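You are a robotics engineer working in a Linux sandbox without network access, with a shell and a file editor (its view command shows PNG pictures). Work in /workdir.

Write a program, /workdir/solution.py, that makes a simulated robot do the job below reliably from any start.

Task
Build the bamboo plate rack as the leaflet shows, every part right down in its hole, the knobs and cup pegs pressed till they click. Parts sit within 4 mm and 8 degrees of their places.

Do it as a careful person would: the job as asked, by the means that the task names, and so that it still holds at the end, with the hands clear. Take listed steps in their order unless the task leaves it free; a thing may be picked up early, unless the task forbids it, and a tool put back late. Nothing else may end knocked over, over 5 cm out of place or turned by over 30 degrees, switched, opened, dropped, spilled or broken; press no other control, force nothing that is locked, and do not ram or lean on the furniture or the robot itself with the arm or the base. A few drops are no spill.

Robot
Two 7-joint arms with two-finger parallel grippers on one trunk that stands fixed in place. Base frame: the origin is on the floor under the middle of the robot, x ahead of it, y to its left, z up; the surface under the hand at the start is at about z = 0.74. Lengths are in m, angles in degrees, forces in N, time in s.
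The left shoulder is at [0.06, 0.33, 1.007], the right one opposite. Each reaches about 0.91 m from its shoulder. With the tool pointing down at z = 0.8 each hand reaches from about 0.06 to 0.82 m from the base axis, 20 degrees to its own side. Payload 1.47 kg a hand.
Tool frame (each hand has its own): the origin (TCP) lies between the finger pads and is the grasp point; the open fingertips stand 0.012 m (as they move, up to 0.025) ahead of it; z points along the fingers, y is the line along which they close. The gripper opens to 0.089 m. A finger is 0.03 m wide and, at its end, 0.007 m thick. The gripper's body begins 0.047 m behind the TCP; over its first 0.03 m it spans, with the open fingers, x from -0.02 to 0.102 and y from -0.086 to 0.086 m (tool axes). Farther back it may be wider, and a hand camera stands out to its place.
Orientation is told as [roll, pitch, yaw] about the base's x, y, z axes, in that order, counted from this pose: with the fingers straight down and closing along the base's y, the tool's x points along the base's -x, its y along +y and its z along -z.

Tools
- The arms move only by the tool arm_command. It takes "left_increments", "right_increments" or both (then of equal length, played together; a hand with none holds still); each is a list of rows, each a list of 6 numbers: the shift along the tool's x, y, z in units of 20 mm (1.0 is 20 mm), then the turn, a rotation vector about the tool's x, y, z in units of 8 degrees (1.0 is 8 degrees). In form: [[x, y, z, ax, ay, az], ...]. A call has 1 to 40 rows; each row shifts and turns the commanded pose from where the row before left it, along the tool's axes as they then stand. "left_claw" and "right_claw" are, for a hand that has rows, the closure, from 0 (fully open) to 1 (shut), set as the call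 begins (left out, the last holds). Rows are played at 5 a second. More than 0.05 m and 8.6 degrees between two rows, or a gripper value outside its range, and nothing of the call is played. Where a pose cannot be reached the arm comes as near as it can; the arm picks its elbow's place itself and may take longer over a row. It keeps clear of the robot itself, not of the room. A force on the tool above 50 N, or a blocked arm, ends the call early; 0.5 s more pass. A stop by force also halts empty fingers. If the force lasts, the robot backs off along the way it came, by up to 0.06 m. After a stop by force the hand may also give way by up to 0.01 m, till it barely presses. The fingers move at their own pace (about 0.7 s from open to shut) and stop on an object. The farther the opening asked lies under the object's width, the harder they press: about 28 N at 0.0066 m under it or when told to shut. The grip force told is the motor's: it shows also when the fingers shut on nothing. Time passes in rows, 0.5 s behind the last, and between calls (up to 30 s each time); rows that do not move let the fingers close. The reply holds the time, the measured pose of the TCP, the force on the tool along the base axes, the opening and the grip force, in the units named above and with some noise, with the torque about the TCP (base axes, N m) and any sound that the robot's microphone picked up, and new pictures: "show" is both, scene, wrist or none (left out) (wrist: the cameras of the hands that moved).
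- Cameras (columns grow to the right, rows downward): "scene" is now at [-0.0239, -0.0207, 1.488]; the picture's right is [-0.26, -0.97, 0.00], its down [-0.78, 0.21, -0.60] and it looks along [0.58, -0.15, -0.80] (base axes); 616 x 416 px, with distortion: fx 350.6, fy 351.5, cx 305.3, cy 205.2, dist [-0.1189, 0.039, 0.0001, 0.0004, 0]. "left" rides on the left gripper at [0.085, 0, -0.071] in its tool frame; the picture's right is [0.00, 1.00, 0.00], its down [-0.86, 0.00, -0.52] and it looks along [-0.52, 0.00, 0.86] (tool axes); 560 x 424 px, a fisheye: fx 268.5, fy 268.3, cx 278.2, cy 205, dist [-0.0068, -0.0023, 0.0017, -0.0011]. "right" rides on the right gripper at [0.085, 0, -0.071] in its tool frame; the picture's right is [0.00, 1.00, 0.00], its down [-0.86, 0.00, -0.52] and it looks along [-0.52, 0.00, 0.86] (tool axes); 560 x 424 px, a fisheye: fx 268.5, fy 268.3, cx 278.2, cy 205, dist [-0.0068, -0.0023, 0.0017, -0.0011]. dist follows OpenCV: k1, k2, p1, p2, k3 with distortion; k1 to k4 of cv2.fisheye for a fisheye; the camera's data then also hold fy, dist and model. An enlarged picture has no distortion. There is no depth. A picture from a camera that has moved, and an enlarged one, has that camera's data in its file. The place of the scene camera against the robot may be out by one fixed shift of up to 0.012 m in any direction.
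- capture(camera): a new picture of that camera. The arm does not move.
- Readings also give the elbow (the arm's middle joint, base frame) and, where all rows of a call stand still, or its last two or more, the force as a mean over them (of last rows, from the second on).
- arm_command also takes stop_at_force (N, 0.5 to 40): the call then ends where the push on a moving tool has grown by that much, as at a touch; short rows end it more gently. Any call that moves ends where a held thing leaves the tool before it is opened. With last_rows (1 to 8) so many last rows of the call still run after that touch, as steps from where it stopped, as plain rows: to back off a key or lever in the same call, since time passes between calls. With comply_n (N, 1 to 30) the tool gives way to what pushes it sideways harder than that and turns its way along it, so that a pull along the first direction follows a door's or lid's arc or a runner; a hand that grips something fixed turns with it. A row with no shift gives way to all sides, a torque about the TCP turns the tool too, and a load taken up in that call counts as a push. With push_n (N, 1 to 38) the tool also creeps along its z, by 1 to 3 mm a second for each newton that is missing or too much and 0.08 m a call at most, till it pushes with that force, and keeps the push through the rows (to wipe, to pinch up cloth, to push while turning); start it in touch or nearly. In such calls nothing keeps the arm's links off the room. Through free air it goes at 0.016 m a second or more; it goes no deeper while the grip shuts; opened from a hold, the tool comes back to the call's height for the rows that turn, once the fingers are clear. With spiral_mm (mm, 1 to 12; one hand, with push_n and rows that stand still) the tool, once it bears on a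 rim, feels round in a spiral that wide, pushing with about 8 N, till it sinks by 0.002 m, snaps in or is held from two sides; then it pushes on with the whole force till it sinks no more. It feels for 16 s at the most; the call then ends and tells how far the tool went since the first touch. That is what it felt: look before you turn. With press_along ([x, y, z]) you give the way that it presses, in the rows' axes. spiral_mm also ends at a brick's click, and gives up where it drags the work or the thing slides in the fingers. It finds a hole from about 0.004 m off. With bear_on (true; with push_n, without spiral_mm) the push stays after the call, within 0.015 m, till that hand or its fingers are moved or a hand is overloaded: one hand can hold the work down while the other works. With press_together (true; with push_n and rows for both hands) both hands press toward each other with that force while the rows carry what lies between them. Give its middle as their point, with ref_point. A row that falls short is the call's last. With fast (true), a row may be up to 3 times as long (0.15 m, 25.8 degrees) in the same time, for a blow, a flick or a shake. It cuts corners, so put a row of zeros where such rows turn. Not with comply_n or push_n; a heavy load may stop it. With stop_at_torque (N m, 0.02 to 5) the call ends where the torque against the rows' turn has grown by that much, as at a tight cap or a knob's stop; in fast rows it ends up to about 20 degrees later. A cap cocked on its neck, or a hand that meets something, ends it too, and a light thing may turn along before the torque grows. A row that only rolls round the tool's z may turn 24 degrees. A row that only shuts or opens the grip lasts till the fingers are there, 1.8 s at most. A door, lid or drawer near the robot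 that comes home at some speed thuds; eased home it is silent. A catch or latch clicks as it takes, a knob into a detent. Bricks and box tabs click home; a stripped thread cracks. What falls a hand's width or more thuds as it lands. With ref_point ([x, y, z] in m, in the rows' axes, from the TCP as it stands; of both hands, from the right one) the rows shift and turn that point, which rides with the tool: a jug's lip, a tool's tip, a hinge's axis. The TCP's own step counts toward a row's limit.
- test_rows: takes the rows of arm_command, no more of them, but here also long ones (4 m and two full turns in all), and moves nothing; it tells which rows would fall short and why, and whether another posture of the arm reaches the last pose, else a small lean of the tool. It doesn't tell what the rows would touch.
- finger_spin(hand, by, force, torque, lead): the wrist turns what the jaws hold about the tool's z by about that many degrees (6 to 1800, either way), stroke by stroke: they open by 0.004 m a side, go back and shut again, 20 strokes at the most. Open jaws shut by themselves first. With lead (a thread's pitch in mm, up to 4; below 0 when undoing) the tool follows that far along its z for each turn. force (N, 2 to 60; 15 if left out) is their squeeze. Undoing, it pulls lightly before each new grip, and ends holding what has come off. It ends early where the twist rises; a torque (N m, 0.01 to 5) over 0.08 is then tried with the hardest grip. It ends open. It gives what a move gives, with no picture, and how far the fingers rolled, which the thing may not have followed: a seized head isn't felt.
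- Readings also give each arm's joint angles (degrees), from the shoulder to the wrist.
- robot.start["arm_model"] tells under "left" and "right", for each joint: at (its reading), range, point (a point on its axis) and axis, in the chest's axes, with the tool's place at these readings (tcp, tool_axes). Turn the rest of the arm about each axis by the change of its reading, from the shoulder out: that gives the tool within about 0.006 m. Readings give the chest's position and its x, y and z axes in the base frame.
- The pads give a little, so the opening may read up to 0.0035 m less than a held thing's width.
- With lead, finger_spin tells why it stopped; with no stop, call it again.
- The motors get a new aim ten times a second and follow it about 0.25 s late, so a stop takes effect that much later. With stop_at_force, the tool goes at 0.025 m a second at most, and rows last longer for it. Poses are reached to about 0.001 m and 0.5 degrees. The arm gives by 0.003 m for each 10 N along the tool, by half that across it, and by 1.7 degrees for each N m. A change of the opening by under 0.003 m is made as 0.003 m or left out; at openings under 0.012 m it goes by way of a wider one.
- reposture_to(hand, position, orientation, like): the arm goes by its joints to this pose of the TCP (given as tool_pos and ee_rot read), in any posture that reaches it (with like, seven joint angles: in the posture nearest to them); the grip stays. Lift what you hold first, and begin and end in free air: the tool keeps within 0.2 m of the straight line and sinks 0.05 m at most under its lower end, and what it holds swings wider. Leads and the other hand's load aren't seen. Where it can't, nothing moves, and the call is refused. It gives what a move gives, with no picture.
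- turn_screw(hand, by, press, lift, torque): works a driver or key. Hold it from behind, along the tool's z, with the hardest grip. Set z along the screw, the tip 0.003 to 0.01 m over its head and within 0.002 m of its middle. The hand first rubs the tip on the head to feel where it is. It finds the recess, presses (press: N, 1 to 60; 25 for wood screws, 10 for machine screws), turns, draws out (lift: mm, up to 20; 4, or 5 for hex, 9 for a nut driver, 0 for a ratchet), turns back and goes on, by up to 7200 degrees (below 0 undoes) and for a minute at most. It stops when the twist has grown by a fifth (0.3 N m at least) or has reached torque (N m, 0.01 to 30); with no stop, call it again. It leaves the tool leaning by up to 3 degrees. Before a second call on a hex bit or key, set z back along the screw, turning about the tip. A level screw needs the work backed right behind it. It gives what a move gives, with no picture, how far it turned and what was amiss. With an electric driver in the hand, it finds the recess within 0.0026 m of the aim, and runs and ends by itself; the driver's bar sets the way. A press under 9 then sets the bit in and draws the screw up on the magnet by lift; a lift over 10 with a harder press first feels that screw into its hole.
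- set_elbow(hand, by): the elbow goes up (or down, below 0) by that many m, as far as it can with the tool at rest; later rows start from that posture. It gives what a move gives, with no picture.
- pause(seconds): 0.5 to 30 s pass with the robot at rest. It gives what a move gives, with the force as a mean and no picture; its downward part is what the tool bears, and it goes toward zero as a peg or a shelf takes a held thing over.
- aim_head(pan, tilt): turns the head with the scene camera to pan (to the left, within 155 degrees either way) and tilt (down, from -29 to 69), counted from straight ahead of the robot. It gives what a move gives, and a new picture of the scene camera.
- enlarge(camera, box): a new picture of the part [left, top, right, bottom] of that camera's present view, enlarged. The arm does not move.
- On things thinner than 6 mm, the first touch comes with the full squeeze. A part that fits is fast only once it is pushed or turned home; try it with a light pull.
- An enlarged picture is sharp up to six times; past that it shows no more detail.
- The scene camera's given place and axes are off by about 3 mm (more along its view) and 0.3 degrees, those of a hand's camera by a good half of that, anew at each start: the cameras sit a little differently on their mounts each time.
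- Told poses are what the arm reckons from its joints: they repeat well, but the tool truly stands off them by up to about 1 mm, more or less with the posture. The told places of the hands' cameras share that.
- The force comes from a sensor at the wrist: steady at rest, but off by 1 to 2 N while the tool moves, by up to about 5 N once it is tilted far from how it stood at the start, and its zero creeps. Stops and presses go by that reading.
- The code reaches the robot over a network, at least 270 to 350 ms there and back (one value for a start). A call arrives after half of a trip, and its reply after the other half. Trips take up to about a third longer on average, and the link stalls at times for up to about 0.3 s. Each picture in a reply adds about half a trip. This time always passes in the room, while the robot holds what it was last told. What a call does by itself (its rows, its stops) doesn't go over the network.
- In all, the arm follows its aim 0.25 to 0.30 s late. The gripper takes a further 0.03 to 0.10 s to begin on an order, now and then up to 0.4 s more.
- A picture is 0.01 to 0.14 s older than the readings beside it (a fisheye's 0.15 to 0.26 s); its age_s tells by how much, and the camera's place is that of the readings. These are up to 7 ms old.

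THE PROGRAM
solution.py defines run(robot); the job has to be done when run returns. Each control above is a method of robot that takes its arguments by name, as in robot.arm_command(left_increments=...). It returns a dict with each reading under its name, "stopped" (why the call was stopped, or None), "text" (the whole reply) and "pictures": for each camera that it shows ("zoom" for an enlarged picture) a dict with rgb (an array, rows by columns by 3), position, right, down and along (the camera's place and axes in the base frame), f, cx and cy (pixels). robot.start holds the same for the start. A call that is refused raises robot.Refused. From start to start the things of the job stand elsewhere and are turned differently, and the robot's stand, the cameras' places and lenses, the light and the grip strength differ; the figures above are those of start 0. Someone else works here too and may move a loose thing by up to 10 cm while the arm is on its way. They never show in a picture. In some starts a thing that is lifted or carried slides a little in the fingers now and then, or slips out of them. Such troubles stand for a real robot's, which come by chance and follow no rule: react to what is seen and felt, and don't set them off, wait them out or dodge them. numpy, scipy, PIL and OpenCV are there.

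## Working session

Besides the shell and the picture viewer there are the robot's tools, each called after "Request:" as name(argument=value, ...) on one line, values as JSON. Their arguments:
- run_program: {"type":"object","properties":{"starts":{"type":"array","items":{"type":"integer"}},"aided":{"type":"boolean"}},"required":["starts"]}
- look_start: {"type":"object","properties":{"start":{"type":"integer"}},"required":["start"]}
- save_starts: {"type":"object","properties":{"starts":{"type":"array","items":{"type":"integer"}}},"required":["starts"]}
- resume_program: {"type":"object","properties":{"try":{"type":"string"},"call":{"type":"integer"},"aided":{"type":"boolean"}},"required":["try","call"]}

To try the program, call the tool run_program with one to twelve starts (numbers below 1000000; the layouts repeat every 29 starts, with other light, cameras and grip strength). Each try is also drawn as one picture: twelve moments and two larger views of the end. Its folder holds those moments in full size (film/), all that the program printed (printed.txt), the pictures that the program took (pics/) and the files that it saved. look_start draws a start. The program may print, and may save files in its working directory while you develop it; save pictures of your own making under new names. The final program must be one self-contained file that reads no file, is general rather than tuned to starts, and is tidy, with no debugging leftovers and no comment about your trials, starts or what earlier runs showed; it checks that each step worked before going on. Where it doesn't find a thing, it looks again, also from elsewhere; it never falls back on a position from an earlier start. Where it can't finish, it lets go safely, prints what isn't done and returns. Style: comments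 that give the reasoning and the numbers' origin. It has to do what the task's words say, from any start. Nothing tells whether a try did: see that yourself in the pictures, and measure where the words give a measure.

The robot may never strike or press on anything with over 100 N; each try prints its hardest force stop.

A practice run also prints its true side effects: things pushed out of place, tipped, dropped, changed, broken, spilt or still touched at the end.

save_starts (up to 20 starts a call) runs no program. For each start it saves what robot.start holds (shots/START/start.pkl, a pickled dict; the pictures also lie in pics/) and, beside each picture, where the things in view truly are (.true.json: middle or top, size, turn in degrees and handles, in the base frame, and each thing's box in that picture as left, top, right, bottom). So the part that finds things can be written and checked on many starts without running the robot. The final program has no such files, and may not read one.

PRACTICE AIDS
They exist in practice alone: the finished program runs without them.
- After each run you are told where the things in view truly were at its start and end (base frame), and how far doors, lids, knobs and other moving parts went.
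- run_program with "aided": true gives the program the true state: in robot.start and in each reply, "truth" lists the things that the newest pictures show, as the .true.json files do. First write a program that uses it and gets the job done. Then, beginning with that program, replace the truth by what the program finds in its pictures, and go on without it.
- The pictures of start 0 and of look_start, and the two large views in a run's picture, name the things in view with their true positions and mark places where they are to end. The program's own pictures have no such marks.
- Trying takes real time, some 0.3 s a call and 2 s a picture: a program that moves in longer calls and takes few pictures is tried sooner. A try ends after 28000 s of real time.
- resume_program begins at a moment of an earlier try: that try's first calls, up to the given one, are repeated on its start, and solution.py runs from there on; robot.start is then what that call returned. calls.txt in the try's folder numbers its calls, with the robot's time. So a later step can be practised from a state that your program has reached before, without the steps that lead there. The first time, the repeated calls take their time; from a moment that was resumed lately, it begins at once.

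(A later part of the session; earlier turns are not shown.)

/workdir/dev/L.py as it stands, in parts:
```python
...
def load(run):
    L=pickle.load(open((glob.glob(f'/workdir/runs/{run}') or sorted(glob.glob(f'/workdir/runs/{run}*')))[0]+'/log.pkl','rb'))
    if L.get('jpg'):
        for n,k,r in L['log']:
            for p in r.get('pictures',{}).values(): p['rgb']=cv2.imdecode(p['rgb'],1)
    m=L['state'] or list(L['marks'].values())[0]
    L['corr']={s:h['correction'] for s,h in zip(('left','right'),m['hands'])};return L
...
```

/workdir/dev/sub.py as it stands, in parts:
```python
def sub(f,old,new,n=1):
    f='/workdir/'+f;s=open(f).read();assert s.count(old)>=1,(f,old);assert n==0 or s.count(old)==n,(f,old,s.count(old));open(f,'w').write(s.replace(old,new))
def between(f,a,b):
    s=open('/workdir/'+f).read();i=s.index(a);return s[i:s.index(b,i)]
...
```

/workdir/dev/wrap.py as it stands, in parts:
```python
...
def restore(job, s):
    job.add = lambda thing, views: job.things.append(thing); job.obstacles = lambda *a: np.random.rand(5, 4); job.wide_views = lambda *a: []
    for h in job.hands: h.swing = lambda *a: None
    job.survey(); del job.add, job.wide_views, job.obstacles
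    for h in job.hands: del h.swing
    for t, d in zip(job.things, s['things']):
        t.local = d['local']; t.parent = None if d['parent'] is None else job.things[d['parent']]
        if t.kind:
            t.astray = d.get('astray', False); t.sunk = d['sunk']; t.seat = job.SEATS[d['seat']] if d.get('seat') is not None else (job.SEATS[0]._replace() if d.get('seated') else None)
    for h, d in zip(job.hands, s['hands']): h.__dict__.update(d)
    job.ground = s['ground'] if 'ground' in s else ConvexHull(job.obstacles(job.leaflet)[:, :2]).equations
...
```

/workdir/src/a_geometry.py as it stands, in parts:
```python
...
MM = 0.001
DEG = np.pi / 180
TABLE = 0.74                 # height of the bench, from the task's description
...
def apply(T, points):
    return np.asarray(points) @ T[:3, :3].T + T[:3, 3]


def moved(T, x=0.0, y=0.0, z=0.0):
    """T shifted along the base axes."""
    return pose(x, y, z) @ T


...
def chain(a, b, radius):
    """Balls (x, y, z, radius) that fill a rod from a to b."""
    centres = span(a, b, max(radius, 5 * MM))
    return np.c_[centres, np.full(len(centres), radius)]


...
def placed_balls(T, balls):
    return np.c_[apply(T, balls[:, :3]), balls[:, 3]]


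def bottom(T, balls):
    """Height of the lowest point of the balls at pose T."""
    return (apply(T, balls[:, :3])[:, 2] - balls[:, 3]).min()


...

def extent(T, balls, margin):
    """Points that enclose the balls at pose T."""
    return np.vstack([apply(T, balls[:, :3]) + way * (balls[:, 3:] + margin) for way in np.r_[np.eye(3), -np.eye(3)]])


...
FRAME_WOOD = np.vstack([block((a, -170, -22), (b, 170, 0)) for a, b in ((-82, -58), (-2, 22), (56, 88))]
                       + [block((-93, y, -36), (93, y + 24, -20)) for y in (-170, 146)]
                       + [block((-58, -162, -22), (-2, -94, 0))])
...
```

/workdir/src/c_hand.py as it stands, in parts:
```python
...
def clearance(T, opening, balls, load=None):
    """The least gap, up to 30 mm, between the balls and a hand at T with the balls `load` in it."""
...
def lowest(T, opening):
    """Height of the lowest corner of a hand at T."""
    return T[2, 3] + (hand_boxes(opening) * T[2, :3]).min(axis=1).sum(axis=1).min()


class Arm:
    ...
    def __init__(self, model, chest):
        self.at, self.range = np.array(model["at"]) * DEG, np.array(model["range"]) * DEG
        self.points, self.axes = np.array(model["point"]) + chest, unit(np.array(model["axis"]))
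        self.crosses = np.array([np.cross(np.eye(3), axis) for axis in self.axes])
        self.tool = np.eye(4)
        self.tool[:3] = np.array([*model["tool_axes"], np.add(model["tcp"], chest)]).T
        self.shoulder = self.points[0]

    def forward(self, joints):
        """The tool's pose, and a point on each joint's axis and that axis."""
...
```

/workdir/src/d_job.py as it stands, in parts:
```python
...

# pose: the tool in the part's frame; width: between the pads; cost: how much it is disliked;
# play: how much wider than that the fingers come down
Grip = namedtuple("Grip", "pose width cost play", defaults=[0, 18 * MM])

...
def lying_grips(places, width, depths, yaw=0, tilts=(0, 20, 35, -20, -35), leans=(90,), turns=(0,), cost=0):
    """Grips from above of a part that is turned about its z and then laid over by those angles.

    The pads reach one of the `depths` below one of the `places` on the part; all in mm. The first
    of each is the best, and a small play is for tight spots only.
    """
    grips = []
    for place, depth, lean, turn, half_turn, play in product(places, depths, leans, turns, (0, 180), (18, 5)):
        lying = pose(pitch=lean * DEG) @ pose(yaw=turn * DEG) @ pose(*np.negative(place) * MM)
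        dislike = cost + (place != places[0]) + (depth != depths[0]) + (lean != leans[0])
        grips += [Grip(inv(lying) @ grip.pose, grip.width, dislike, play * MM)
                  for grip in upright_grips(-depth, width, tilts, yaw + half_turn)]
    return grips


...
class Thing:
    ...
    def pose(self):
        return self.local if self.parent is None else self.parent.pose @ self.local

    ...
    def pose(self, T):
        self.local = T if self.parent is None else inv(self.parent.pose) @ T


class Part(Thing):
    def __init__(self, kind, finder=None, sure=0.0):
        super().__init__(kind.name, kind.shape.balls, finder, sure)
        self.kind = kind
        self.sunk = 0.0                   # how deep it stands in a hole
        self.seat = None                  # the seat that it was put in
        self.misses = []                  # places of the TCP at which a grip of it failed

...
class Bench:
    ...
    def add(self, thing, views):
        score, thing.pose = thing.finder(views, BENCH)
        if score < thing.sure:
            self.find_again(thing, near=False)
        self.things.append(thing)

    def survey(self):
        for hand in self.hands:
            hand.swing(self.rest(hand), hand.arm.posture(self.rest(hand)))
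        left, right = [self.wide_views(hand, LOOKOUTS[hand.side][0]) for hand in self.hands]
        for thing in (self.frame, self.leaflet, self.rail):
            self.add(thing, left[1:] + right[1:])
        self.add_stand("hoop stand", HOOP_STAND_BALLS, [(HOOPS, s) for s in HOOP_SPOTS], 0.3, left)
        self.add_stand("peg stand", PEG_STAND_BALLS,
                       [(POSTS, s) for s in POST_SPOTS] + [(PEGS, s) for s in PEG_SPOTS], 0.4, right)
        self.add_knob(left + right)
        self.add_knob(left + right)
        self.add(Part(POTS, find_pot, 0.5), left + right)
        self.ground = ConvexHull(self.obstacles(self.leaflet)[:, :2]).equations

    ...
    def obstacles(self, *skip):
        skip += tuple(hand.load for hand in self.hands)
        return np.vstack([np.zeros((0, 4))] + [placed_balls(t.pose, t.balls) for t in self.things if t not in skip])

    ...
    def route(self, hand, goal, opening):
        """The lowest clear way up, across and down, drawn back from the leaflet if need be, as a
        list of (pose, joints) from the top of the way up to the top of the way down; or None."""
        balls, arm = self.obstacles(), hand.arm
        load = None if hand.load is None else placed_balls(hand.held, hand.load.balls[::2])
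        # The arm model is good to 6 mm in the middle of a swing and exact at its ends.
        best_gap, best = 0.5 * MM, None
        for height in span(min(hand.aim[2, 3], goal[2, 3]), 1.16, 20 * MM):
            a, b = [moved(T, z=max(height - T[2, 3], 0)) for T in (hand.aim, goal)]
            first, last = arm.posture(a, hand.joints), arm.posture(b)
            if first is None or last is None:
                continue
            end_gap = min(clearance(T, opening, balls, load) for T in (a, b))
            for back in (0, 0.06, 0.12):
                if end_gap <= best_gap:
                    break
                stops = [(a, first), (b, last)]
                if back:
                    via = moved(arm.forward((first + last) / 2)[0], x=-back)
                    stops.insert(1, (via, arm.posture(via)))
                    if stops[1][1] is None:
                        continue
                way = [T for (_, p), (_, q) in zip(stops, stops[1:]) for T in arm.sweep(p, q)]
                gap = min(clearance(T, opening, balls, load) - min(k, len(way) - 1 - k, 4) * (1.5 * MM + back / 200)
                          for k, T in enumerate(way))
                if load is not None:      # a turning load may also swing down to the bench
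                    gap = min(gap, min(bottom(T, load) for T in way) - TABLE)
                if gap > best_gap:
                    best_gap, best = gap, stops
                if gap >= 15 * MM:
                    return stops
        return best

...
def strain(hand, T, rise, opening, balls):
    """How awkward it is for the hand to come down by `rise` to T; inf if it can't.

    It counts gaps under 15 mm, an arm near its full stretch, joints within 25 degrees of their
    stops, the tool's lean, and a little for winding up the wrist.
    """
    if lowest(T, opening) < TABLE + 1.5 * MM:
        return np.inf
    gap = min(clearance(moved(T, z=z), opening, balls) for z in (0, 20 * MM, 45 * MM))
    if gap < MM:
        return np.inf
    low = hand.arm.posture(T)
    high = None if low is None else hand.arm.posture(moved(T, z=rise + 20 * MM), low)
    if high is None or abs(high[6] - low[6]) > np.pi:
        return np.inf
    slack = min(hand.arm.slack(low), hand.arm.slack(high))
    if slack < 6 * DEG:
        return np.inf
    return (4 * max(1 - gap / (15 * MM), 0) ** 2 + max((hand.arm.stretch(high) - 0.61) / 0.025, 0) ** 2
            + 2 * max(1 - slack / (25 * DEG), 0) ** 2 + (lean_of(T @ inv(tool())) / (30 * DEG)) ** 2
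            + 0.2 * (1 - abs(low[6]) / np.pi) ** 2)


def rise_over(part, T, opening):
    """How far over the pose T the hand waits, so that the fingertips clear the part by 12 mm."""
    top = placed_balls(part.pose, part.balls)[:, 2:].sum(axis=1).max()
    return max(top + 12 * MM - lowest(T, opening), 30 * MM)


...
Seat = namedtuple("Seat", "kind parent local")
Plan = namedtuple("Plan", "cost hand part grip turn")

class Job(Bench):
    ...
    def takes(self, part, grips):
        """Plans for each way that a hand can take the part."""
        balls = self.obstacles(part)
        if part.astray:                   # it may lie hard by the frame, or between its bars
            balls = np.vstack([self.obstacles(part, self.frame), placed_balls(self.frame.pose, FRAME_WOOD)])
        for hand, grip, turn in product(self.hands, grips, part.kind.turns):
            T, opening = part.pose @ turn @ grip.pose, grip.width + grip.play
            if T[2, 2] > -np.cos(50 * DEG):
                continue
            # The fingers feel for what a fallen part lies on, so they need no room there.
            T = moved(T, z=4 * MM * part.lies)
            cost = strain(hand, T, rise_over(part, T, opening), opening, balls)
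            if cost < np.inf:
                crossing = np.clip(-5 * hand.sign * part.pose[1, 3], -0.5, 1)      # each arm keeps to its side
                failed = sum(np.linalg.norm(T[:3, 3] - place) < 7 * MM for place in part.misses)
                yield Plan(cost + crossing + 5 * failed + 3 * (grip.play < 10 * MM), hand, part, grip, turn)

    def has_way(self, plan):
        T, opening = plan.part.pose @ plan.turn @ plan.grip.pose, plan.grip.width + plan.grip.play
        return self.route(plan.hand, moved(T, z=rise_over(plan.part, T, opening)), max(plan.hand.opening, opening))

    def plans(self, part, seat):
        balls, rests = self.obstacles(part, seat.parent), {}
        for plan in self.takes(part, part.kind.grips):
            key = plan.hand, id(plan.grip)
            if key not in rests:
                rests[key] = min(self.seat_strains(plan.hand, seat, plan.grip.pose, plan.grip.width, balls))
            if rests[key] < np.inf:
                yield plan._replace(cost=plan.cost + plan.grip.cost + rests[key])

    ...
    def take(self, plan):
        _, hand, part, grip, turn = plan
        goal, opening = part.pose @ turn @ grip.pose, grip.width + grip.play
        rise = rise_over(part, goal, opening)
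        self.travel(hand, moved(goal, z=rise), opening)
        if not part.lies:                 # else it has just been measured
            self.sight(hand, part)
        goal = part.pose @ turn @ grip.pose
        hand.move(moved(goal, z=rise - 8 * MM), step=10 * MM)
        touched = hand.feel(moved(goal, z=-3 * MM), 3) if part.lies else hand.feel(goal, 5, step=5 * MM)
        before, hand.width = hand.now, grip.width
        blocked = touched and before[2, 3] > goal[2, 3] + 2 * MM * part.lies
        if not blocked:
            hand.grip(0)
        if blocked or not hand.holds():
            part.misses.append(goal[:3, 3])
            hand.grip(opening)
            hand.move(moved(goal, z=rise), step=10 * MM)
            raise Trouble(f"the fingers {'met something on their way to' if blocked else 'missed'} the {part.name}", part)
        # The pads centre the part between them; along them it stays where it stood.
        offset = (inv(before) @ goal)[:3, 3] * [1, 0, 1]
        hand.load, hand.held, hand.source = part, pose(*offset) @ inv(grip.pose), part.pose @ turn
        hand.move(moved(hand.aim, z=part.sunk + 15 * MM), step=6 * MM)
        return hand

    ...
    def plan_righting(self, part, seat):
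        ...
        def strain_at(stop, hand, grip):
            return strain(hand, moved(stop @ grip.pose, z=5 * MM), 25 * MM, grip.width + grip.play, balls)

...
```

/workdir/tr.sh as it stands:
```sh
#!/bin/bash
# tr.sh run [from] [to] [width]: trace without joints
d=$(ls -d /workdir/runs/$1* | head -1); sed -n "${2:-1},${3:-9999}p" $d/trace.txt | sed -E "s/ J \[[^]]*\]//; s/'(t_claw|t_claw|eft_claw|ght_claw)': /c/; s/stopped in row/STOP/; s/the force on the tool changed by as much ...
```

```bash
cd /workdir; for s in 1 9; do echo "== $s"; grep -n -E "TROUBLE|====|fallen|truth|righting|heard: pop" runs/030_start$s/trace.txt | sed -E 's/ J \[[^]]*\]//' | cut -c1-170 | awk '/====/{h=$0;next}{if(h)print h;h="";print}' | head -70; done; grep -h found runs/0[12]*/printed.txt runs/03*/printed.txt | sort | uniq -c | sort -rn | head -40
```

```text
== 1
124:==== step 3 knob call 96
138:!!!! TROUBLE the knob has slipped out of the fingers
149:   fallen 7 [0.4397, -0.1372, 0.7747] lean 90 c[43, 35, 49] s0.41
150:   truth [('plate rack frame', [0.474, -0.018, 0.758], 0)]
151:!!!! TROUBLE no hand reaches the fallen knob
162:   fallen 9 [0.4364, -0.1431, 0.7762] lean 90 c[26, 36, 52] s0.39
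163:   truth [('cup peg', [0.499, -0.253, 0.787], 0)]
190:   fallen 2 [0.4591, -0.7746, 0.7471] lean 89 c[52, 42, 43] s0.46
191:   truth [('spoon pot', [0.358, -0.419, 0.782], 0)]
201:   fallen 12 [0.3334, -0.6537, 0.7708] lean 91 c[57, 44, 48] s0.41
202:   truth [('spoon pot', [0.358, -0.419, 0.782], 0)]
212:   fallen 9 [0.4608, -0.7751, 0.7497] lean 86 c[53, 46, 45] s0.36
213:   truth [('spoon pot', [0.358, -0.419, 0.782], 0)]
232:!!!! TROUBLE the fallen knob can't be found
306:==== step 6 cup peg call 245
321:!!!! TROUBLE the cup peg has slipped out of the fingers
335:   fallen 1 [0.4426, -0.0704, 0.7579] lean 88 c[79, 80, 78] s1.00
336:   truth [('cup peg', [0.443, -0.071, 0.757], 88)]
337:   righting right cost 7.3 lean at take 36 stop [ 0.316 -0.075  0.74 ] 0
362:   fallen 16 [0.3163, -0.0751, 0.778] lean 0 c[78, 79, 79] s1.00
363:   truth [('cup peg', [0.317, -0.075, 0.778], 0)]
486:==== step 10 hoop call 392
502:!!!! TROUBLE the hoop has slipped out of the fingers
513:   fallen 18 [0.4714, 0.1651, 0.7711] lean 90 c[69, 71, 72] s0.89
514:   truth [('plate hoop', [0.472, 0.163, 0.773], 90)]
515:   righting left cost 0.3 lean at take 23 stop [ 0.314 -0.029  0.744] 90
539:   fallen 0 [0.3164, -0.0748, 0.7444] lean 90 c[83, 83, 83] s0.95
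540:   truth [('plate hoop', [0.317, -0.076, 0.744], 90)]
541:   righting right cost -0.1 lean at take 0 stop [ 0.316 -0.075  0.74 ] 0
667:==== step 14 hoop call 532
682:!!!! TROUBLE the hoop has slipped out of the fingers
693:   fallen 14 [0.5072, 0.1925, 0.7718] lean 81 c[73, 73, 73] s0.89
694:   truth [('plate hoop', [0.508, 0.19, 0.773], 82)]
695:   righting left cost 0.5 lean at take 10 stop [ 0.321 -0.196  0.744] 90
721:   fallen 14 [0.3184, -0.1494, 0.7446] lean 90 c[83, 83, 83] s0.95
722:   truth [('plate hoop', [0.319, -0.149, 0.744], 90)]
723:   righting right cost -0.5 lean at take 0 stop [ 0.348 -0.323  0.739] 0
733:!!!! TROUBLE the right hand fell short of its goal (stopped (right hand): the force on the tool passed its limit at 61 N (the readings are from after the stop); the c
740:   righting right cost -0.5 lean at take 0 stop [ 0.348 -0.323  0.739] 0
750:!!!! TROUBLE the right hand fell short of its goal (stopped (right hand): the force on the tool passed its limit at 59 N (the readings are from after the stop); the c
757:   righting right cost -0.5 lean at take 0 stop [ 0.348 -0.323  0.739] 0
766:!!!! TROUBLE the right hand fell short of its goal (stopped (right hand): the force on the tool passed its limit at 56 N (the readings are from after the stop); the c
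773:   righting right cost -0.5 lean at take 0 stop [ 0.348 -0.323  0.739] 0
810:!!!! TROUBLE the hoop isn't right down
853:==== step 16 pot call 680
867:!!!! TROUBLE the pot has slipped out of the fingers
879:   fallen 16 [0.4166, -0.2158, 0.7646] lean 89 c[75, 69, 73] s0.85
880:   truth [('spoon pot', [0.417, -0.216, 0.765], 90)]
881:!!!! TROUBLE no hand reaches the fallen pot
892:   fallen 5 [0.4167, -0.2155, 0.7661] lean 89 c[75, 72, 75] s0.85
893:   truth [('spoon pot', [0.417, -0.216, 0.765], 90)]
894:!!!! TROUBLE no hand reaches the fallen pot
905:   fallen 4 [0.4168, -0.2157, 0.7652] lean 90 c[75, 72, 75] s0.86
906:   truth [('spoon pot', [0.417, -0.216, 0.765], 90)]
907:!!!! TROUBLE no hand reaches the fallen pot
918:   fallen 4 [0.4161, -0.2153, 0.7687] lean 86 c[75, 71, 74] s0.77
919:   truth [('spoon pot', [0.417, -0.216, 0.765], 90)]
920:!!!! TROUBLE no hand reaches the fallen pot
== 9
127:==== step 3 knob call 98
141:!!!! TROUBLE the knob has slipped out of the fingers
153:   fallen 5 [0.5513, -0.2268, 0.7602] lean 2 c[74, 69, 70] s0.83
154:   truth [('post knob', [0.551, -0.226, 0.751], 180)]
155:!!!! TROUBLE no hand reaches both a knob and its seat
166:   fallen 5 [0.5513, -0.2266, 0.7599] lean 2 c[74, 69, 68] s0.76
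167:   truth [('post knob', [0.551, -0.226, 0.751], 180)]
168:!!!! TROUBLE no hand reaches both a knob and its seat
179:   fallen 10 [0.5515, -0.2268, 0.7597] lean 2 c[74, 69, 69] s0.75
180:   truth [('post knob', [0.551, -0.226, 0.751], 180)]
181:!!!! TROUBLE no hand reaches both a knob and its seat
192:   fallen 7 [0.5514, -0.2265, 0.7603] lean 1 c[73, 69, 70] s0.82
193:   truth [('post knob', [0.551, -0.226, 0.751], 180)]
194:!!!! TROUBLE no hand reaches both a knob and its seat
267:==== step 6 cup peg call 209
279:!!!! TROUBLE the cup peg has slipped out of the fingers
294:   fallen 16 [0.3919, -0.2433, 0.7977] lean 0 c[70, 80, 79] s0.96
295:   truth [('cup peg', [0.392, -0.243, 0.798], 0)]
421:==== step 10 hoop call 332
435:!!!! TROUBLE the hoop has slipped out of the fingers
449:   fallen 14 [0.3868, -0.0303, 0.7642] lean 68 c[79, 79, 78] s0.95
450:   truth [('plate hoop', [0.387, -0.031, 0.765], 68)]
451:   righting left cost 2.4 lean at take 7 stop [ 0.295 -0.088  0.739] 0
468:!!!! TROUBLE the left hand has no clear way
470:!!!! TROUBLE the left hand has no clear way
472:!!!! TROUBLE the left hand has no clear way
474:!!!! TROUBLE the left hand has no clear way
480:==== step 11 hoop call 380
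483:!!!! TROUBLE the left hand fell short of its goal (stopped (left hand): the force on the tool passed its limit at 50 N (the readings are from after the stop); the com
565:==== step 14 hoop call 444
580:!!!! TROUBLE the hoop has slipped out of the fingers
591:   fallen 1 [0.448, 0.1226, 0.7687] lean 74 c[71, 73, 73] s0.94
592:   truth [('plate hoop', [0.448, 0.121, 0.769], 75)]
593:   righting left cost 3.2 lean at take 36 stop [ 0.281 -0.059  0.744] 90
620:   fallen 14 [0.2898, -0.0155, 0.7476] lean 91 c[82, 82, 82] s0.96
621:   truth [('plate hoop', [0.29, -0.014, 0.748], 90)]
622:   righting right cost 0.8 lean at take 21 stop [ 0.3   -0.163  0.74 ] 0
631:!!!! TROUBLE the fingers missed the hoop
642:   fallen 0 [0.2883, -0.0202, 0.7475] lean 90 c[82, 83, 82] s0.96
643:   truth [('plate hoop', [0.289, -0.019, 0.748], 90)]
644:   righting right cost -0.3 lean at take 6 stop [ 0.29  -0.013  0.74 ] 0
702:==== step 16 pot call 557
716:!!!! TROUBLE the pot has slipped out of the fingers
728:   fallen 3 [0.4035, -0.4033, 0.7825] lean 0 c[57, 61, 69] s0.85
729:   truth [('spoon pot', [0.404, -0.403, 0.782], 0)]
      7   found frame [0. 0.]
      3   found cup rail [0. 0.]
      2   found pot [0. 0.]
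      2   found pot [ 48. -14.]
      1 the right arm can't swing to its goal (it found no way there; nothing moved)
      1 found again 0.80, moved by [48. 42.]
      1 found again 0.77, moved by [-86.  -2.]
      1 found again 0.69, moved by [ 48. -14.]
      1 Stopped: the fallen cup rail can't be found.
      1 Stopped: the cup rail can't be found.
      1 <run_path>.Trouble: the right arm can't swing to its goal (it found no way there; nothing moved)
      1   lost: the fallen pot can't be found
      1   lost: the fallen knob can't be found
      1   found pot [-2.  0.]
      1   found leaflet [ 0. -2.]
      1   found knob [-2.  0.]
      1   found hoop stand [40. -4.]
      1   found frame [-4.  0.]
      1   found frame [ 2. -0.]
      1   found frame [ 0. -2.]
      1   found cup rail [24. 78.]
      1   found cup rail [-38. -86.]
```

```bash
cd /workdir; ./tr.sh 030_start1 722 742 200 | grep -v -E "enlarge|capture"; echo; ./tr.sh 030_start9 450 484 200 | grep -v -E "enlarge|capture"
```

```text
   truth [(plate hoop,[0.319,-0.149,0.744],90)]
   righting right cost -0.5 lean at take 0 stop [ 0.348 -0.323  0.739] 0
580 t=1317.0 r n=0 [0.3161,-0.1075,0.7975] [0.5,0.1,3.2] F [0.5,0.1,-0.4] w 0.0889 0.0  
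581 t=1318.8 r n=3 [0.3162,-0.1073,0.7977] [0.5,0.0,3.2] F [0.5,0.2,-0.3] w 0.0255 0.1 c0.71 
582 t=1319.9 r n=1 [0.3155,-0.1067,0.7898] [0.5,0.1,3.2] F [0.6,-0.1,0.0] w 0.0255 0.0 c0.71 
583 t=1323.7 r n=13 [0.3158,-0.1074,0.7652] [0.5,0.0,3.2] F [0.4,0.4,0.3] w 0.0255 0.1 at_force: 3,c0.71 STOP 13 (right hand): 
584 t=1325.5 r n=3 [0.3158,-0.1074,0.7653] [0.5,0.0,3.2] F [0.3,0.6,0.6] w 0.0081 28.5 c1.0 
585 t=1327.0 r n=3 [0.3159,-0.1073,0.7804] [0.6,0.0,3.1] F [0.0,0.2,0.1] w 0.0081 27.9 c1.0 
586 t=1329.2 r n=4 [0.3156,-0.1078,0.8807] [0.5,0.0,3.2] F [-0.1,0.5,-0.3] w 0.0081 27.8 c1.0 
587 t=1332.8 r n=0 [0.1686,-0.2193,0.8227] [-5.3,-41.8,-70.6] F [11.6,8.6,-5.0] w 0.0081 27.5  stops so far: 1,the hardest at 61 N stopped (right hand): the force on the tool passed its limit at 61 N 
      miss [15.41 23.52 -24.66 | -6.66 4.76 -1.69]
!!!! TROUBLE the right hand fell short of its goal (stopped (right hand): the force on the tool passed its limit at 61 N (the readings are from after the stop); the commanded pose is now the measured 
589 t=1336.8 r n=0 [0.3161,-0.1076,0.7998] [0.5,-0.1,3.1] F [-0.4,0.0,-0.2] w 0.0081 28.4  stops so far: 1,the hardest at 61 N
590 t=1338.4 r n=3 [0.3151,-0.107,0.7797] [0.4,0.1,3.1] F [0.5,0.4,0.3] w 0.0081 27.7 c1.0 stops so far: 1,the hardest at 61 N
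591 t=1341.3 r n=10 [0.3155,-0.1068,0.7647] [0.3,0.0,3.1] F [0.0,0.2,0.6] w 0.0081 28.2 at_force: 5,c1.0 stops so far: 1,the hardest at 61 N STOP 10 (right hand): 
592 t=1343.0 r n=3 [0.3155,-0.1067,0.7651] [0.3,0.0,3.1] F [0.0,0.6,0.8] w 0.0177 0.0 c0.8 stops so far: 1,the hardest at 61 N
593 t=1345.4 r n=8 [0.3154,-0.1075,0.8202] [0.3,0.0,3.1] F [0.2,0.1,0.0] w 0.0177 0.0 c0.8 stops so far: 1,the hardest at 61 N
   righting right cost -0.5 lean at take 0 stop [ 0.348 -0.323  0.739] 0
594 t=1348.9 r n=3 [0.3161,-0.1078,0.7974] [0.3,0.1,3.1] F [0.2,0.6,0.0] w 0.0255 0.2 c0.71 stops so far: 1,the hardest at 61 N
595 t=1350.0 r n=1 [0.3163,-0.1076,0.7892] [0.3,0.1,3.1] F [-0.1,0.2,-0.2] w 0.0255 0.1 c0.71 stops so far: 1,the hardest at 61 N

   truth [(plate hoop,[0.387,-0.031,0.765],68)]
   righting left cost 2.4 lean at take 7 stop [ 0.295 -0.088  0.739] 0
358 t=744.4 r n=0 [0.3599,-0.4405,1.0798] [0.3,0.0,-50.3] F [0.5,0.6,-0.2] w 0.0889 0.0  
359 t=745.9 r n=3 [0.3601,-0.4403,1.0799] [0.2,0.0,-50.3] F [0.4,0.6,-0.2] w 0.0889 0.0 c0.0 
360 t=749.4 l n=0 [0.362,-0.0658,0.8891] [-2.1,-6.0,-8.5] F [-0.2,0.1,0.0] w 0.0196 0.1  
361 t=751.9 l n=4 [0.362,-0.0655,0.8304] [-2.1,-6.1,-8.5] F [-0.3,0.2,-0.1] w 0.0264 0.0 c0.71 
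362 t=753.0 l n=1 [0.3618,-0.0652,0.8233] [-2.1,-6.0,-8.5] F [-0.1,-0.1,0.0] w 0.0264 0.2 c0.71 
363 t=756.7 l n=13 [0.3622,-0.0656,0.8002] [-2.1,-6.0,-8.5] F [-0.1,-0.2,0.4] w 0.0264 0.0 at_force: 3,c0.71 STOP 13 (left hand): 
364 t=758.6 l n=3 [0.3622,-0.0656,0.8002] [-2.1,-6.0,-8.5] F [-0.3,-0.2,0.1] w 0.0097 22.7 c1.0 
365 t=760.1 l n=3 [0.3616,-0.065,0.8152] [-2.1,-6.0,-8.5] F [-0.1,0.3,-0.1] w 0.0097 23.1 c1.0 
366 t=761.9 l n=4 [0.3621,-0.0652,0.9111] [-2.3,-6.2,-8.5] F [-0.2,-0.1,-0.1] w 0.0097 22.4 c1.0 
367 t=771.2 l n=40 [0.2784,-0.0324,0.869] [27.5,-25.9,167.1] F [0.0,0.7,0.3] w 0.0097 22.7 c1.0 
368 t=778.9 l n=34 [0.2904,-0.0627,0.9109] [-70.1,-0.2,-26.1] F [-2.6,0.1,3.0] w 0.0097 22.7 c1.0 
369 t=780.6 l n=4 [0.2898,-0.0631,0.8606] [-70.1,-0.2,-26.2] F [-2.5,0.2,3.2] w 0.0097 22.6 c1.0 
370 t=784.6 l n=18 [0.2899,-0.0637,0.8352] [-70.1,-0.3,-26.1] F [-2.2,0.1,2.8] w 0.0092 22.7 at_force: 3,c1.0 STOP 16 (left hand): 
371 t=788.9 l n=12 [0.2852,-0.0768,0.8449] [-20.3,0.1,-25.9] F [-0.7,0.5,7.4] w 0.0084 22.6 c1.0 
      miss [-1.60 -2.66 -3.59 | 0.30 0.04 -0.19]
372 t=791.2 l n=7 [0.2842,-0.0751,0.8706] [-20.0,0.0,-25.9] F [-0.3,-0.1,0.4] w 0.0084 22.9 c1.0 
!!!! TROUBLE the left hand has no clear way
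!!!! TROUBLE the left hand has no clear way
!!!! TROUBLE the left hand has no clear way
!!!! TROUBLE the left hand has no clear way
377 t=796.4 l n=3 [0.2845,-0.0768,0.8595] [-20.5,0.1,-26.0] F [-0.6,0.0,0.5] w 0.0084 23.0 c1.0 
378 t=799.2 l n=10 [0.2849,-0.0772,0.8449] [-20.4,0.1,-26.0] F [-0.6,0.2,0.7] w 0.0084 22.9 at_force: 5,c1.0 STOP 10 (left hand): 
379 t=800.9 l n=3 [0.285,-0.0773,0.8449] [-20.4,0.1,-26.0] F [-0.6,0.1,0.5] w 0.018 0.1 c0.8 
380 t=803.6 l n=8 [0.2888,-0.0696,0.8984] [-20.4,0.1,-26.0] F [0.0,0.1,0.5] w 0.018 0.0 c0.8 
==== step 11 hoop call 380
381 t=806.9 l n=0 [0.2394,0.0771,0.7641] [-24.0,24.1,-27.1] F [0.0,0.8,2.9] w 0.0191 0.1  stops so far: 1,the hardest at 50 N stopped (left hand): the force on the tool passed its limit at 50 N (the r
      miss [-72.95 -13.20 19.39 | 6.29 6.34 -24.68]
!!!! TROUBLE the left hand fell short of its goal (stopped (left hand): the force on the tool passed its limit at 50 N (the readings are from after the stop); the commanded pose is now the measured on
```

```bash
cd /workdir; ls runs/030_start1 | grep -v -E "^fit_|^fallen" ; ls runs/030_start1/film; python3 - <<'E'
import pickle,numpy as np
L=pickle.load(open('/workdir/runs/030_start1/log.pkl','rb'))
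for i in (585,586,587): 
    n,k,r=L['log'][i]; print(n,{a:b for a,b in k.items() if 'incre' not in a}); print(r['text'][-900:] if i==586 else '')
E
```

```text
calls.txt
film
film.png
log.pkl
pics
printed.txt
solution.py
trace.txt
00_0s.png
01_49s.png
02_131s.png
03_211s.png
04_391s.png
05_600s.png
06_839s.png
07_1036s.png
08_1333s.png
09_1478s.png
10_1678s.png
11_1717s.png
arm_command {'right_claw': 1.0}

reposture_to {'hand': 'right', 'position': [0.14987999485320347, -0.25159198091076485, 0.8204066299151779], 'orientation': [-10.985860854695092, -46.7517982205479, -71.99604660711651], 'like': [71.79801176248671, -12.586887523053123, 0.0, 163.70613493460513, -16.137351761909848, 75.16464560683829, -20.612869702602122]}
.8
left_tool_pos: [0.36, 0.4397, 1.0796]
left_ee_rot: [0.1, -0.2, 50.1]
left_force: [0.2, -0.5, 0.1]
left_moment: [0.09, 0.04, 0.01]
left_width: 0.0185
left_gripper_force: 0.2
left_joint angles: [-20.3, -30.9, 0.2, 127.0, -0.1, 83.9, -149.9]
left_elbow: [-0.039, 0.2932, 1.285]
right_tool_pos: [0.1686, -0.2193, 0.8227]
right_ee_rot: [-5.3, -41.8, -70.6]
right_force: [11.6, 8.6, -5.0]
right_moment: [0.3, -0.22, 0.25]
right_width: 0.0081
right_gripper_force: 27.5
right_joint angles: [73.3, -14.4, -0.4, 162.3, -19.9, 71.6, -21.4]
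right_elbow: [0.0539, -0.3509, 1.3042]
chest position: [0.0001, 0.0002, 1.0069]
chest axes: [[1.0, 0.0, 0.0], [0.0, 1.0, 0.0001], [0.0, -0.0001, 1.0]]
head pan, tilt: [-9.8, 56.8]
stops so far: 1, the hardest at 61 N
stopped (right hand): the force on the tool passed its limit at 61 N (the readings are from after the stop); the commanded pose is now the measured one
capture {'camera': 'scene'}
```

View /workdir/runs/030_start1/film/08_1333s.png

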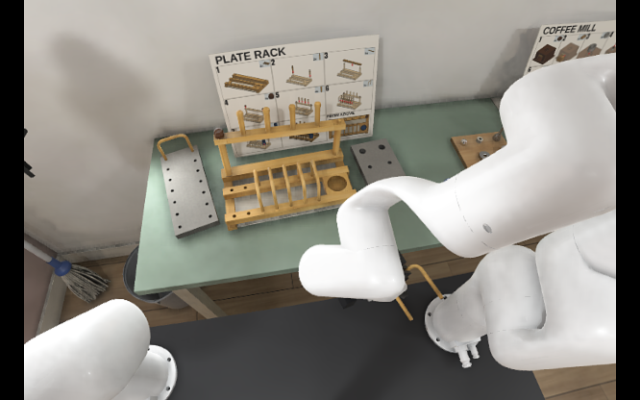

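```bash
cd /workdir; python3 - <<'E'
import pickle,numpy as np,glob
for d in sorted(glob.glob('/workdir/runs/0*/log.pkl')):
    try: L=pickle.load(open(d,'rb'))
    except Exception as e: continue
    if 'truth' not in L['start']: continue
    first={}
    seen=set()
    for i,r in enumerate([L['start']]+[x[2] for x in L['log']]):
        for t in r.get('truth') or []:
            n=t['name']
            if n in('cup rail','spoon pot','plate rack frame') or 'stand' in n or 'tray' in n:
                c=np.array(t['centre'])
                if n not in first: first[n]=t
                elif n not in seen and abs(c[2]-first[n]['centre'][2])<0.002 and np.linalg.norm(c-first[n]['centre'])>0.02:
                    seen.add(n); print(d.split('/')[-2],i,n,first[n]['centre'],first[n].get('turn'),'->',t['centre'],t.get('turn'),'frame',first.get('plate rack frame',{}).get('centre'),first.get('plate rack frame',{}).get('turn'))
print(L['start'].keys()); print(L['start']['truth'][0] if 'truth' in L['start'] else '')
m=L['start']['arm_model']['left']; print(np.round(m['point'],3)); print(np.round(m['range']))
E
grep -l -E "found (again|pot|cup rail|hoop stand|knob|peg)" runs/*/printed.txt | while read f; do echo $f $(grep -E "found" $f | head -3); done
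```

```text
runs/014_start5/printed.txt found again 0.80, moved by [48. 42.]
runs/017_start12/printed.txt found again 0.69, moved by [ 48. -14.]
runs/017_start14/printed.txt found again 0.77, moved by [-86. -2.]
runs/018_start12/printed.txt found pot [ 48. -14.] found pot [0. 0.] found pot [0. 0.]
runs/019_start12/printed.txt found pot [ 48. -14.]
runs/020_start14/printed.txt found cup rail [-38. -86.] found hoop stand [40. -4.] found frame [-4. 0.]
runs/020_start19/printed.txt found leaflet [ 0. -2.] found knob [-2. 0.]
runs/030_start8/printed.txt found cup rail [24. 78.] found cup rail [0. 0.] found cup rail [0. 0.]Traceback (most recent call last):
  File "<stdin>", line 5, in <module>
TypeError: list indices must be integers or slices, not str
```

View /workdir/runs/030_start8/film.png

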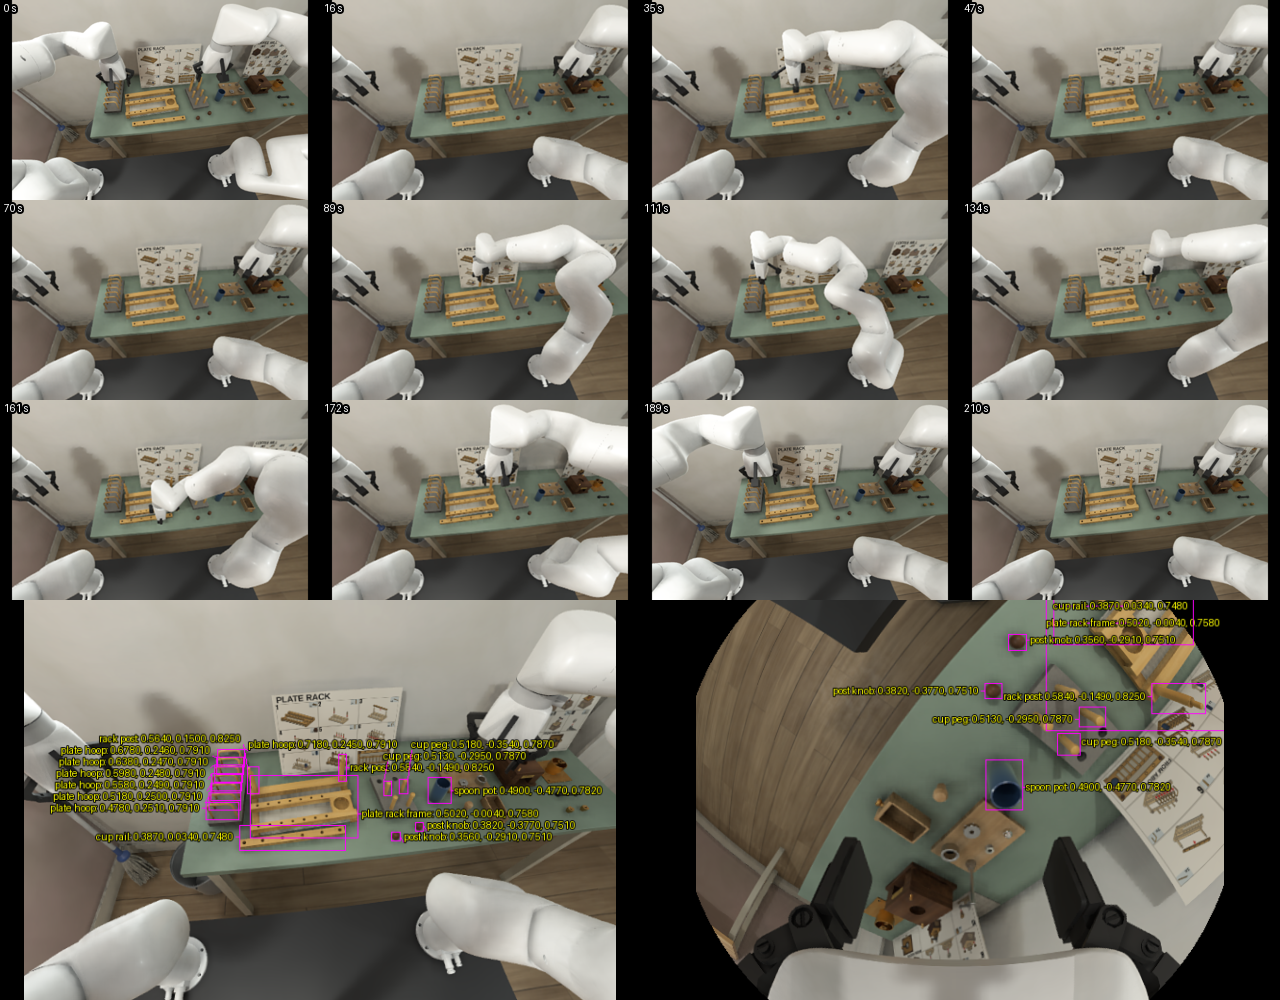

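```bash
cd /workdir; cp -r src src_old5; cat > /tmp/e1.py <<'E'
exec(open('/workdir/dev/sub.py').read())
# headroom helper
sub(A,'''def extent(T, balls, margin):''','''def headroom(some, others):
    """The least gap as some balls are lifted straight up past those others that are over them."""
    reach = some[:, 3:] + others[:, 3]
    return np.min(cdist(some[:, :2], others[:, :2]) - reach, where=others[:, 2] > some[:, 2:3] + reach, initial=np.inf)


def extent(T, balls, margin):''')
# play belongs to the plan
sub(D,'''# pose: the tool in the part's frame; width: between the pads; cost: how much it is disliked;
# play: how much wider than that the fingers come down
Grip = namedtuple("Grip", "pose width cost play", defaults=[0, 18 * MM])''','''# pose: the tool in the part's frame; width: between the pads; cost: how much it is disliked
Grip = namedtuple("Grip", "pose width cost", defaults=[0])''')
sub(D,'''    The pads reach one of the `depths` below one of the `places` on the part; all in mm. The first
    of each is the best, and a small play is for tight spots only.
    """
    grips = []
    for place, depth, lean, turn, half_turn, play in product(places, depths, leans, turns, (0, 180), (18, 5)):''','''    The pads reach one of the `depths` below one of the `places` on the part; all in mm. The first
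    of each is the best.
    """
    grips = []
    for place, depth, lean, turn, half_turn in product(places, depths, leans, turns, (0, 180)):''')
sub(D,'grip.width, dislike, play * MM)','grip.width, dislike)')
sub(D,'''    gap = min(clearance(moved(T, z=z), opening, balls) for z in (0, 20 * MM, 45 * MM))
    if gap < MM:
        return np.inf
    low =''','''    gap = np.inf
    for z in (0, 20, 45, 70, 95, 120):    # all the way up, or a leaning hand would lift the rail
        gap = min(gap, clearance(moved(T, z=z * MM), opening, balls))
        if gap < MM:
            return np.inf
    low =''')
sub(D,'Plan = namedtuple("Plan", "cost hand part grip turn")','Plan = namedtuple("Plan", "cost hand part grip turn opening")')
sub(D,between(D,'''        balls = self.obstacles(part)
        if part.astray: ''','''    def plans('''),'''        balls = np.vstack([self.obstacles(part, self.frame), placed_balls(self.frame.pose, FRAME_WOOD)])
        if part.astray and headroom(placed_balls(part.pose, part.balls), self.obstacles(part, self.frame)) < MM:
            return
        for hand, grip, turn in product(self.hands, grips, part.kind.turns):
            # The fingers feel for what a fallen part lies on, so they need no room there.
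            T = moved(part.pose @ turn @ grip.pose, z=4 * MM * part.lies)
            if T[2, 2] > -np.cos(50 * DEG):
                continue
            # They come down 18 mm wider than the part, or in a tight spot 5 mm wider.
            cost, opening = min((dislike + strain(hand, T, rise_over(part, T, opening), opening, balls), opening)
                                for dislike, opening in ((0, grip.width + 18 * MM), (3, grip.width + 5 * MM)))
            if cost < np.inf:
                crossing = np.clip(-5 * hand.sign * part.pose[1, 3], -0.5, 1)      # each arm keeps to its side
                failed = sum(np.linalg.norm((T - miss)[:3, 3]) < 7 * MM and abs(T[:3, 1] @ miss[:3, 1]) > 0.9
                             for miss in part.misses)
                yield Plan(cost + crossing + 5 * failed, hand, part, grip, turn, opening)

    def has_way(self, plan):
        _, hand, part, grip, turn, opening = plan
        T = part.pose @ turn @ grip.pose
        return self.route(hand, moved(T, z=rise_over(part, T, opening)), max(hand.opening, opening))

''')
sub(D,'''        _, hand, part, grip, turn = plan
        goal, opening = part.pose @ turn @ grip.pose, grip.width + grip.play
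''','''        _, hand, part, grip, turn, opening = plan
        goal = part.pose @ turn @ grip.pose
''')
sub(D,'part.misses.append(goal[:3, 3])','part.misses.append(goal)')
sub(D,'# places of the TCP at which a grip of it failed','# poses of the tool at which a grip of it failed')
sub(D,'25 * MM, grip.width + grip.play, balls)','25 * MM, grip.width + 18 * MM, balls)')
# bench and arm bases in routes
sub(D,'''                gap = min(clearance(T, opening, balls, load) - min(k, len(way) - 1 - k, 4) * (1.5 * MM + back / 200)
                          for k, T in enumerate(way))
                if load is not None:      # a turning load may also swing down to the bench
                    gap = min(gap, min(bottom(T, load) for T in way) - TABLE)
''','''                gap = min(room(T) - min(k, len(way) - 1 - k, 4) * (1.5 * MM + back / 200) for k, T in enumerate(way))
''')
sub(D,'''        # The arm model is good to 6 mm in the middle''','''
        def room(T):                      # a swing may also dip toward the bench
            low = min(lowest(T, opening), np.inf if load is None else bottom(T, load))
            return min(clearance(T, opening, balls, load), low - TABLE)

        # The arm model is good to 6 mm in the middle''')
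sub(D,'end_gap = min(clearance(T, opening, balls, load) for T in (a, b))','end_gap = min(room(a), room(b))')
sub(D,'''        return np.vstack([np.zeros((0, 4))] + [placed''','''        return np.vstack([hand.arm.base for hand in self.hands] + [placed''')
sub(D,'''ConvexHull(self.obstacles(self.leaflet)[:, :2]).equations''','''ConvexHull(np.vstack([apply(t.pose, t.balls[:, :3])[:, :2] for t in self.things if t is not self.leaflet])).equations''')
sub(C,'''        self.shoulder = self.points[0]
''','''        self.shoulder = self.points[0]
        self.base = chain([*self.shoulder[:2], TABLE], self.shoulder, 0.09)     # the column under it, as balls
''')
E
cat dev/sub.py; python3 /tmp/e1.py; sed -i 's/job.add = lambda thing, views: job.things.append(thing); job.obstacles = lambda \*a: np.random.rand(5, 4);/job.add = lambda thing, views: (setattr(thing, "local", pose(*np.random.rand(3))), job.things.append(thing));/; s/del job.add, job.wide_views, job.obstacles/del job.add, job.wide_views/' dev/wrap.py; grep -n "ground" dev/wrap.py src/d_job.py | cut -c1-200; cat dev/L.py; cat dev/falls.py
```

```text
def sub(f,old,new,n=1):
    f='/workdir/'+f;s=open(f).read();assert s.count(old)>=1,(f,old);assert n==0 or s.count(old)==n,(f,old,s.count(old));open(f,'w').write(s.replace(old,new))
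def between(f,a,b):
    s=open('/workdir/'+f).read();i=s.index(a);return s[i:s.index(b,i)]
A,B,C,D,W='src/a_geometry.py','src/b_vision.py','src/c_hand.py','src/d_job.py','dev/wrap.py'
dev/wrap.py:44:    return dict(ground=job.ground, things=[thing(t) for t in job.things], hands=[dict(aim=h.aim, correction=h.correction, claw=h.claw, lens=h.lens, mount=h.mount) for h in job.hands])
dev/wrap.py:55:    job.ground = s['ground'] if 'ground' in s else ConvexHull(job.obstacles(job.leaflet)[:, :2]).equations
src/d_job.py:148:        self.ground = None                # lines round all that stood on the bench at first
src/d_job.py:188:        self.ground = ConvexHull(np.vstack([apply(t.pose, t.balls[:, :3])[:, :2] for t in self.things if t is not self.leaflet])).equations
src/d_job.py:577:            return min(gap_between(own, balls), 0.035 - (own[:, :2] @ self.ground[:, :2].T + self.ground[:, 2]).max())
import pickle,json,time,sys,glob
exec(''.join(open(f).read() for f in sorted(glob.glob('/workdir/src/*.py')))+open('/workdir/dev/dbg.py').read())
def load(run):
    L=pickle.load(open((glob.glob(f'/workdir/runs/{run}') or sorted(glob.glob(f'/workdir/runs/{run}*')))[0]+'/log.pkl','rb'))
    if L.get('jpg'):
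        for n,k,r in L['log']:
            for p in r.get('pictures',{}).values(): p['rgb']=cv2.imdecode(p['rgb'],1)
    m=L['state'] or list(L['marks'].values())[0]
    L['corr']={s:h['correction'] for s,h in zip(('left','right'),m['hands'])};return L
def rep(L,call): return L['log'][call-L['base']-1]
def view(L,call):
    n,k,r=rep(L,call);return View(list(r['pictures'].values())[0],L['corr'][k['camera']])
def now(L,call,side):
    r=rep(L,call)[2];a=np.array(r[side+'_ee_rot'])*DEG;return tool(*r[side+'_tool_pos'],a[2],-a[1],a[0])
def save(im,f='a.png'): cv2.imwrite('/workdir/v/'+f,np.ascontiguousarray(np.clip(im,0,255).astype(np.uint8)[...,::-1]))
# falls.py RUN [indices]: fit_fallen again, offline, against the truth
exec(open('/workdir/dev/off.py').read())
def fall_cases(run):
    L=load(run)
    for f in L['falls']:
        r=Rb();r.start=dict(L['start']);m=f['state']
        r.start['pictures']={h:dict(d['lens'],rgb=np.zeros((2,2,3))) for h,d in zip(('left','right'),m['hands'])}
        j=Job(r);j.SEATS=j.seats();restore(j,m);part=j.things[f['part']];views=[]
        calls=[c for c in range(L['base']+1,f['call']+1) if rep(L,c)[0]=='enlarge'][-3:]
        for c in calls:
            side=rep(L,c)[1]['camera'];h=j.left if side=='left' else j.right;h.reply=rep(L,c-1)[2]
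            v=View(list(rep(L,c)[2]['pictures'].values())[0],h.correction);v.hidden=j.hider(h,part);views.append(v)
        truth={}
        for c in calls:
            for t in rep(L,c)[2].get('truth') or []: truth[tuple(t['centre'])]=t
        yield L,f,j,part,views,list(truth.values())
if __name__=='__main__' and len(sys.argv)>1:
    rows=[]
    for run in sys.argv[1].split(','):
      for i,(L,f,j,part,views,truth) in enumerate(fall_cases(run)):
        if len(sys.argv)>2 and str(i) not in sys.argv[2:]: continue
        t0=time.time();best=j.fit_fallen(part,views,f['region']);mid=apply(best.pose,[0,0,part.kind.shape.height/2])
        near=min(truth,key=lambda t:np.linalg.norm(t['centre']-mid),default=dict(name='',centre=[0,0,0],tilt=0))
        print(run,i,f['call'],part.name,np.round(mid,3),'lean %.0f'%(lean_of(best.pose)/DEG),'z',np.round(best.pose[:3,2],2),'c',[int(100*best.contrast(v)) for v in views],'s %.2f stray %.2f'%(best.support,stray_share(views,part.kind.shape,best.pose)),'|',near['name'],near['centre'],near['tilt'],'%.0fs'%(time.time()-t0))
        ims=[]
        for v in views:
            u,w=np.clip(v.project(mid),0,559).astype(int);h=280 if part.kind is RAILS else 120
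            ims.append(cv2.resize(np.pad(overlay(best,v),((h,h),(h,h),(0,0)))[w:w+2*h,u:u+2*h],(260,260)))
        rows.append(np.hstack(ims))
    if len(rows)%2 and len(rows)>1: rows.append(rows[0]*0)
    save(np.vstack([np.hstack(rows[k:k+2]) for k in range(0,len(rows),2)]))
```

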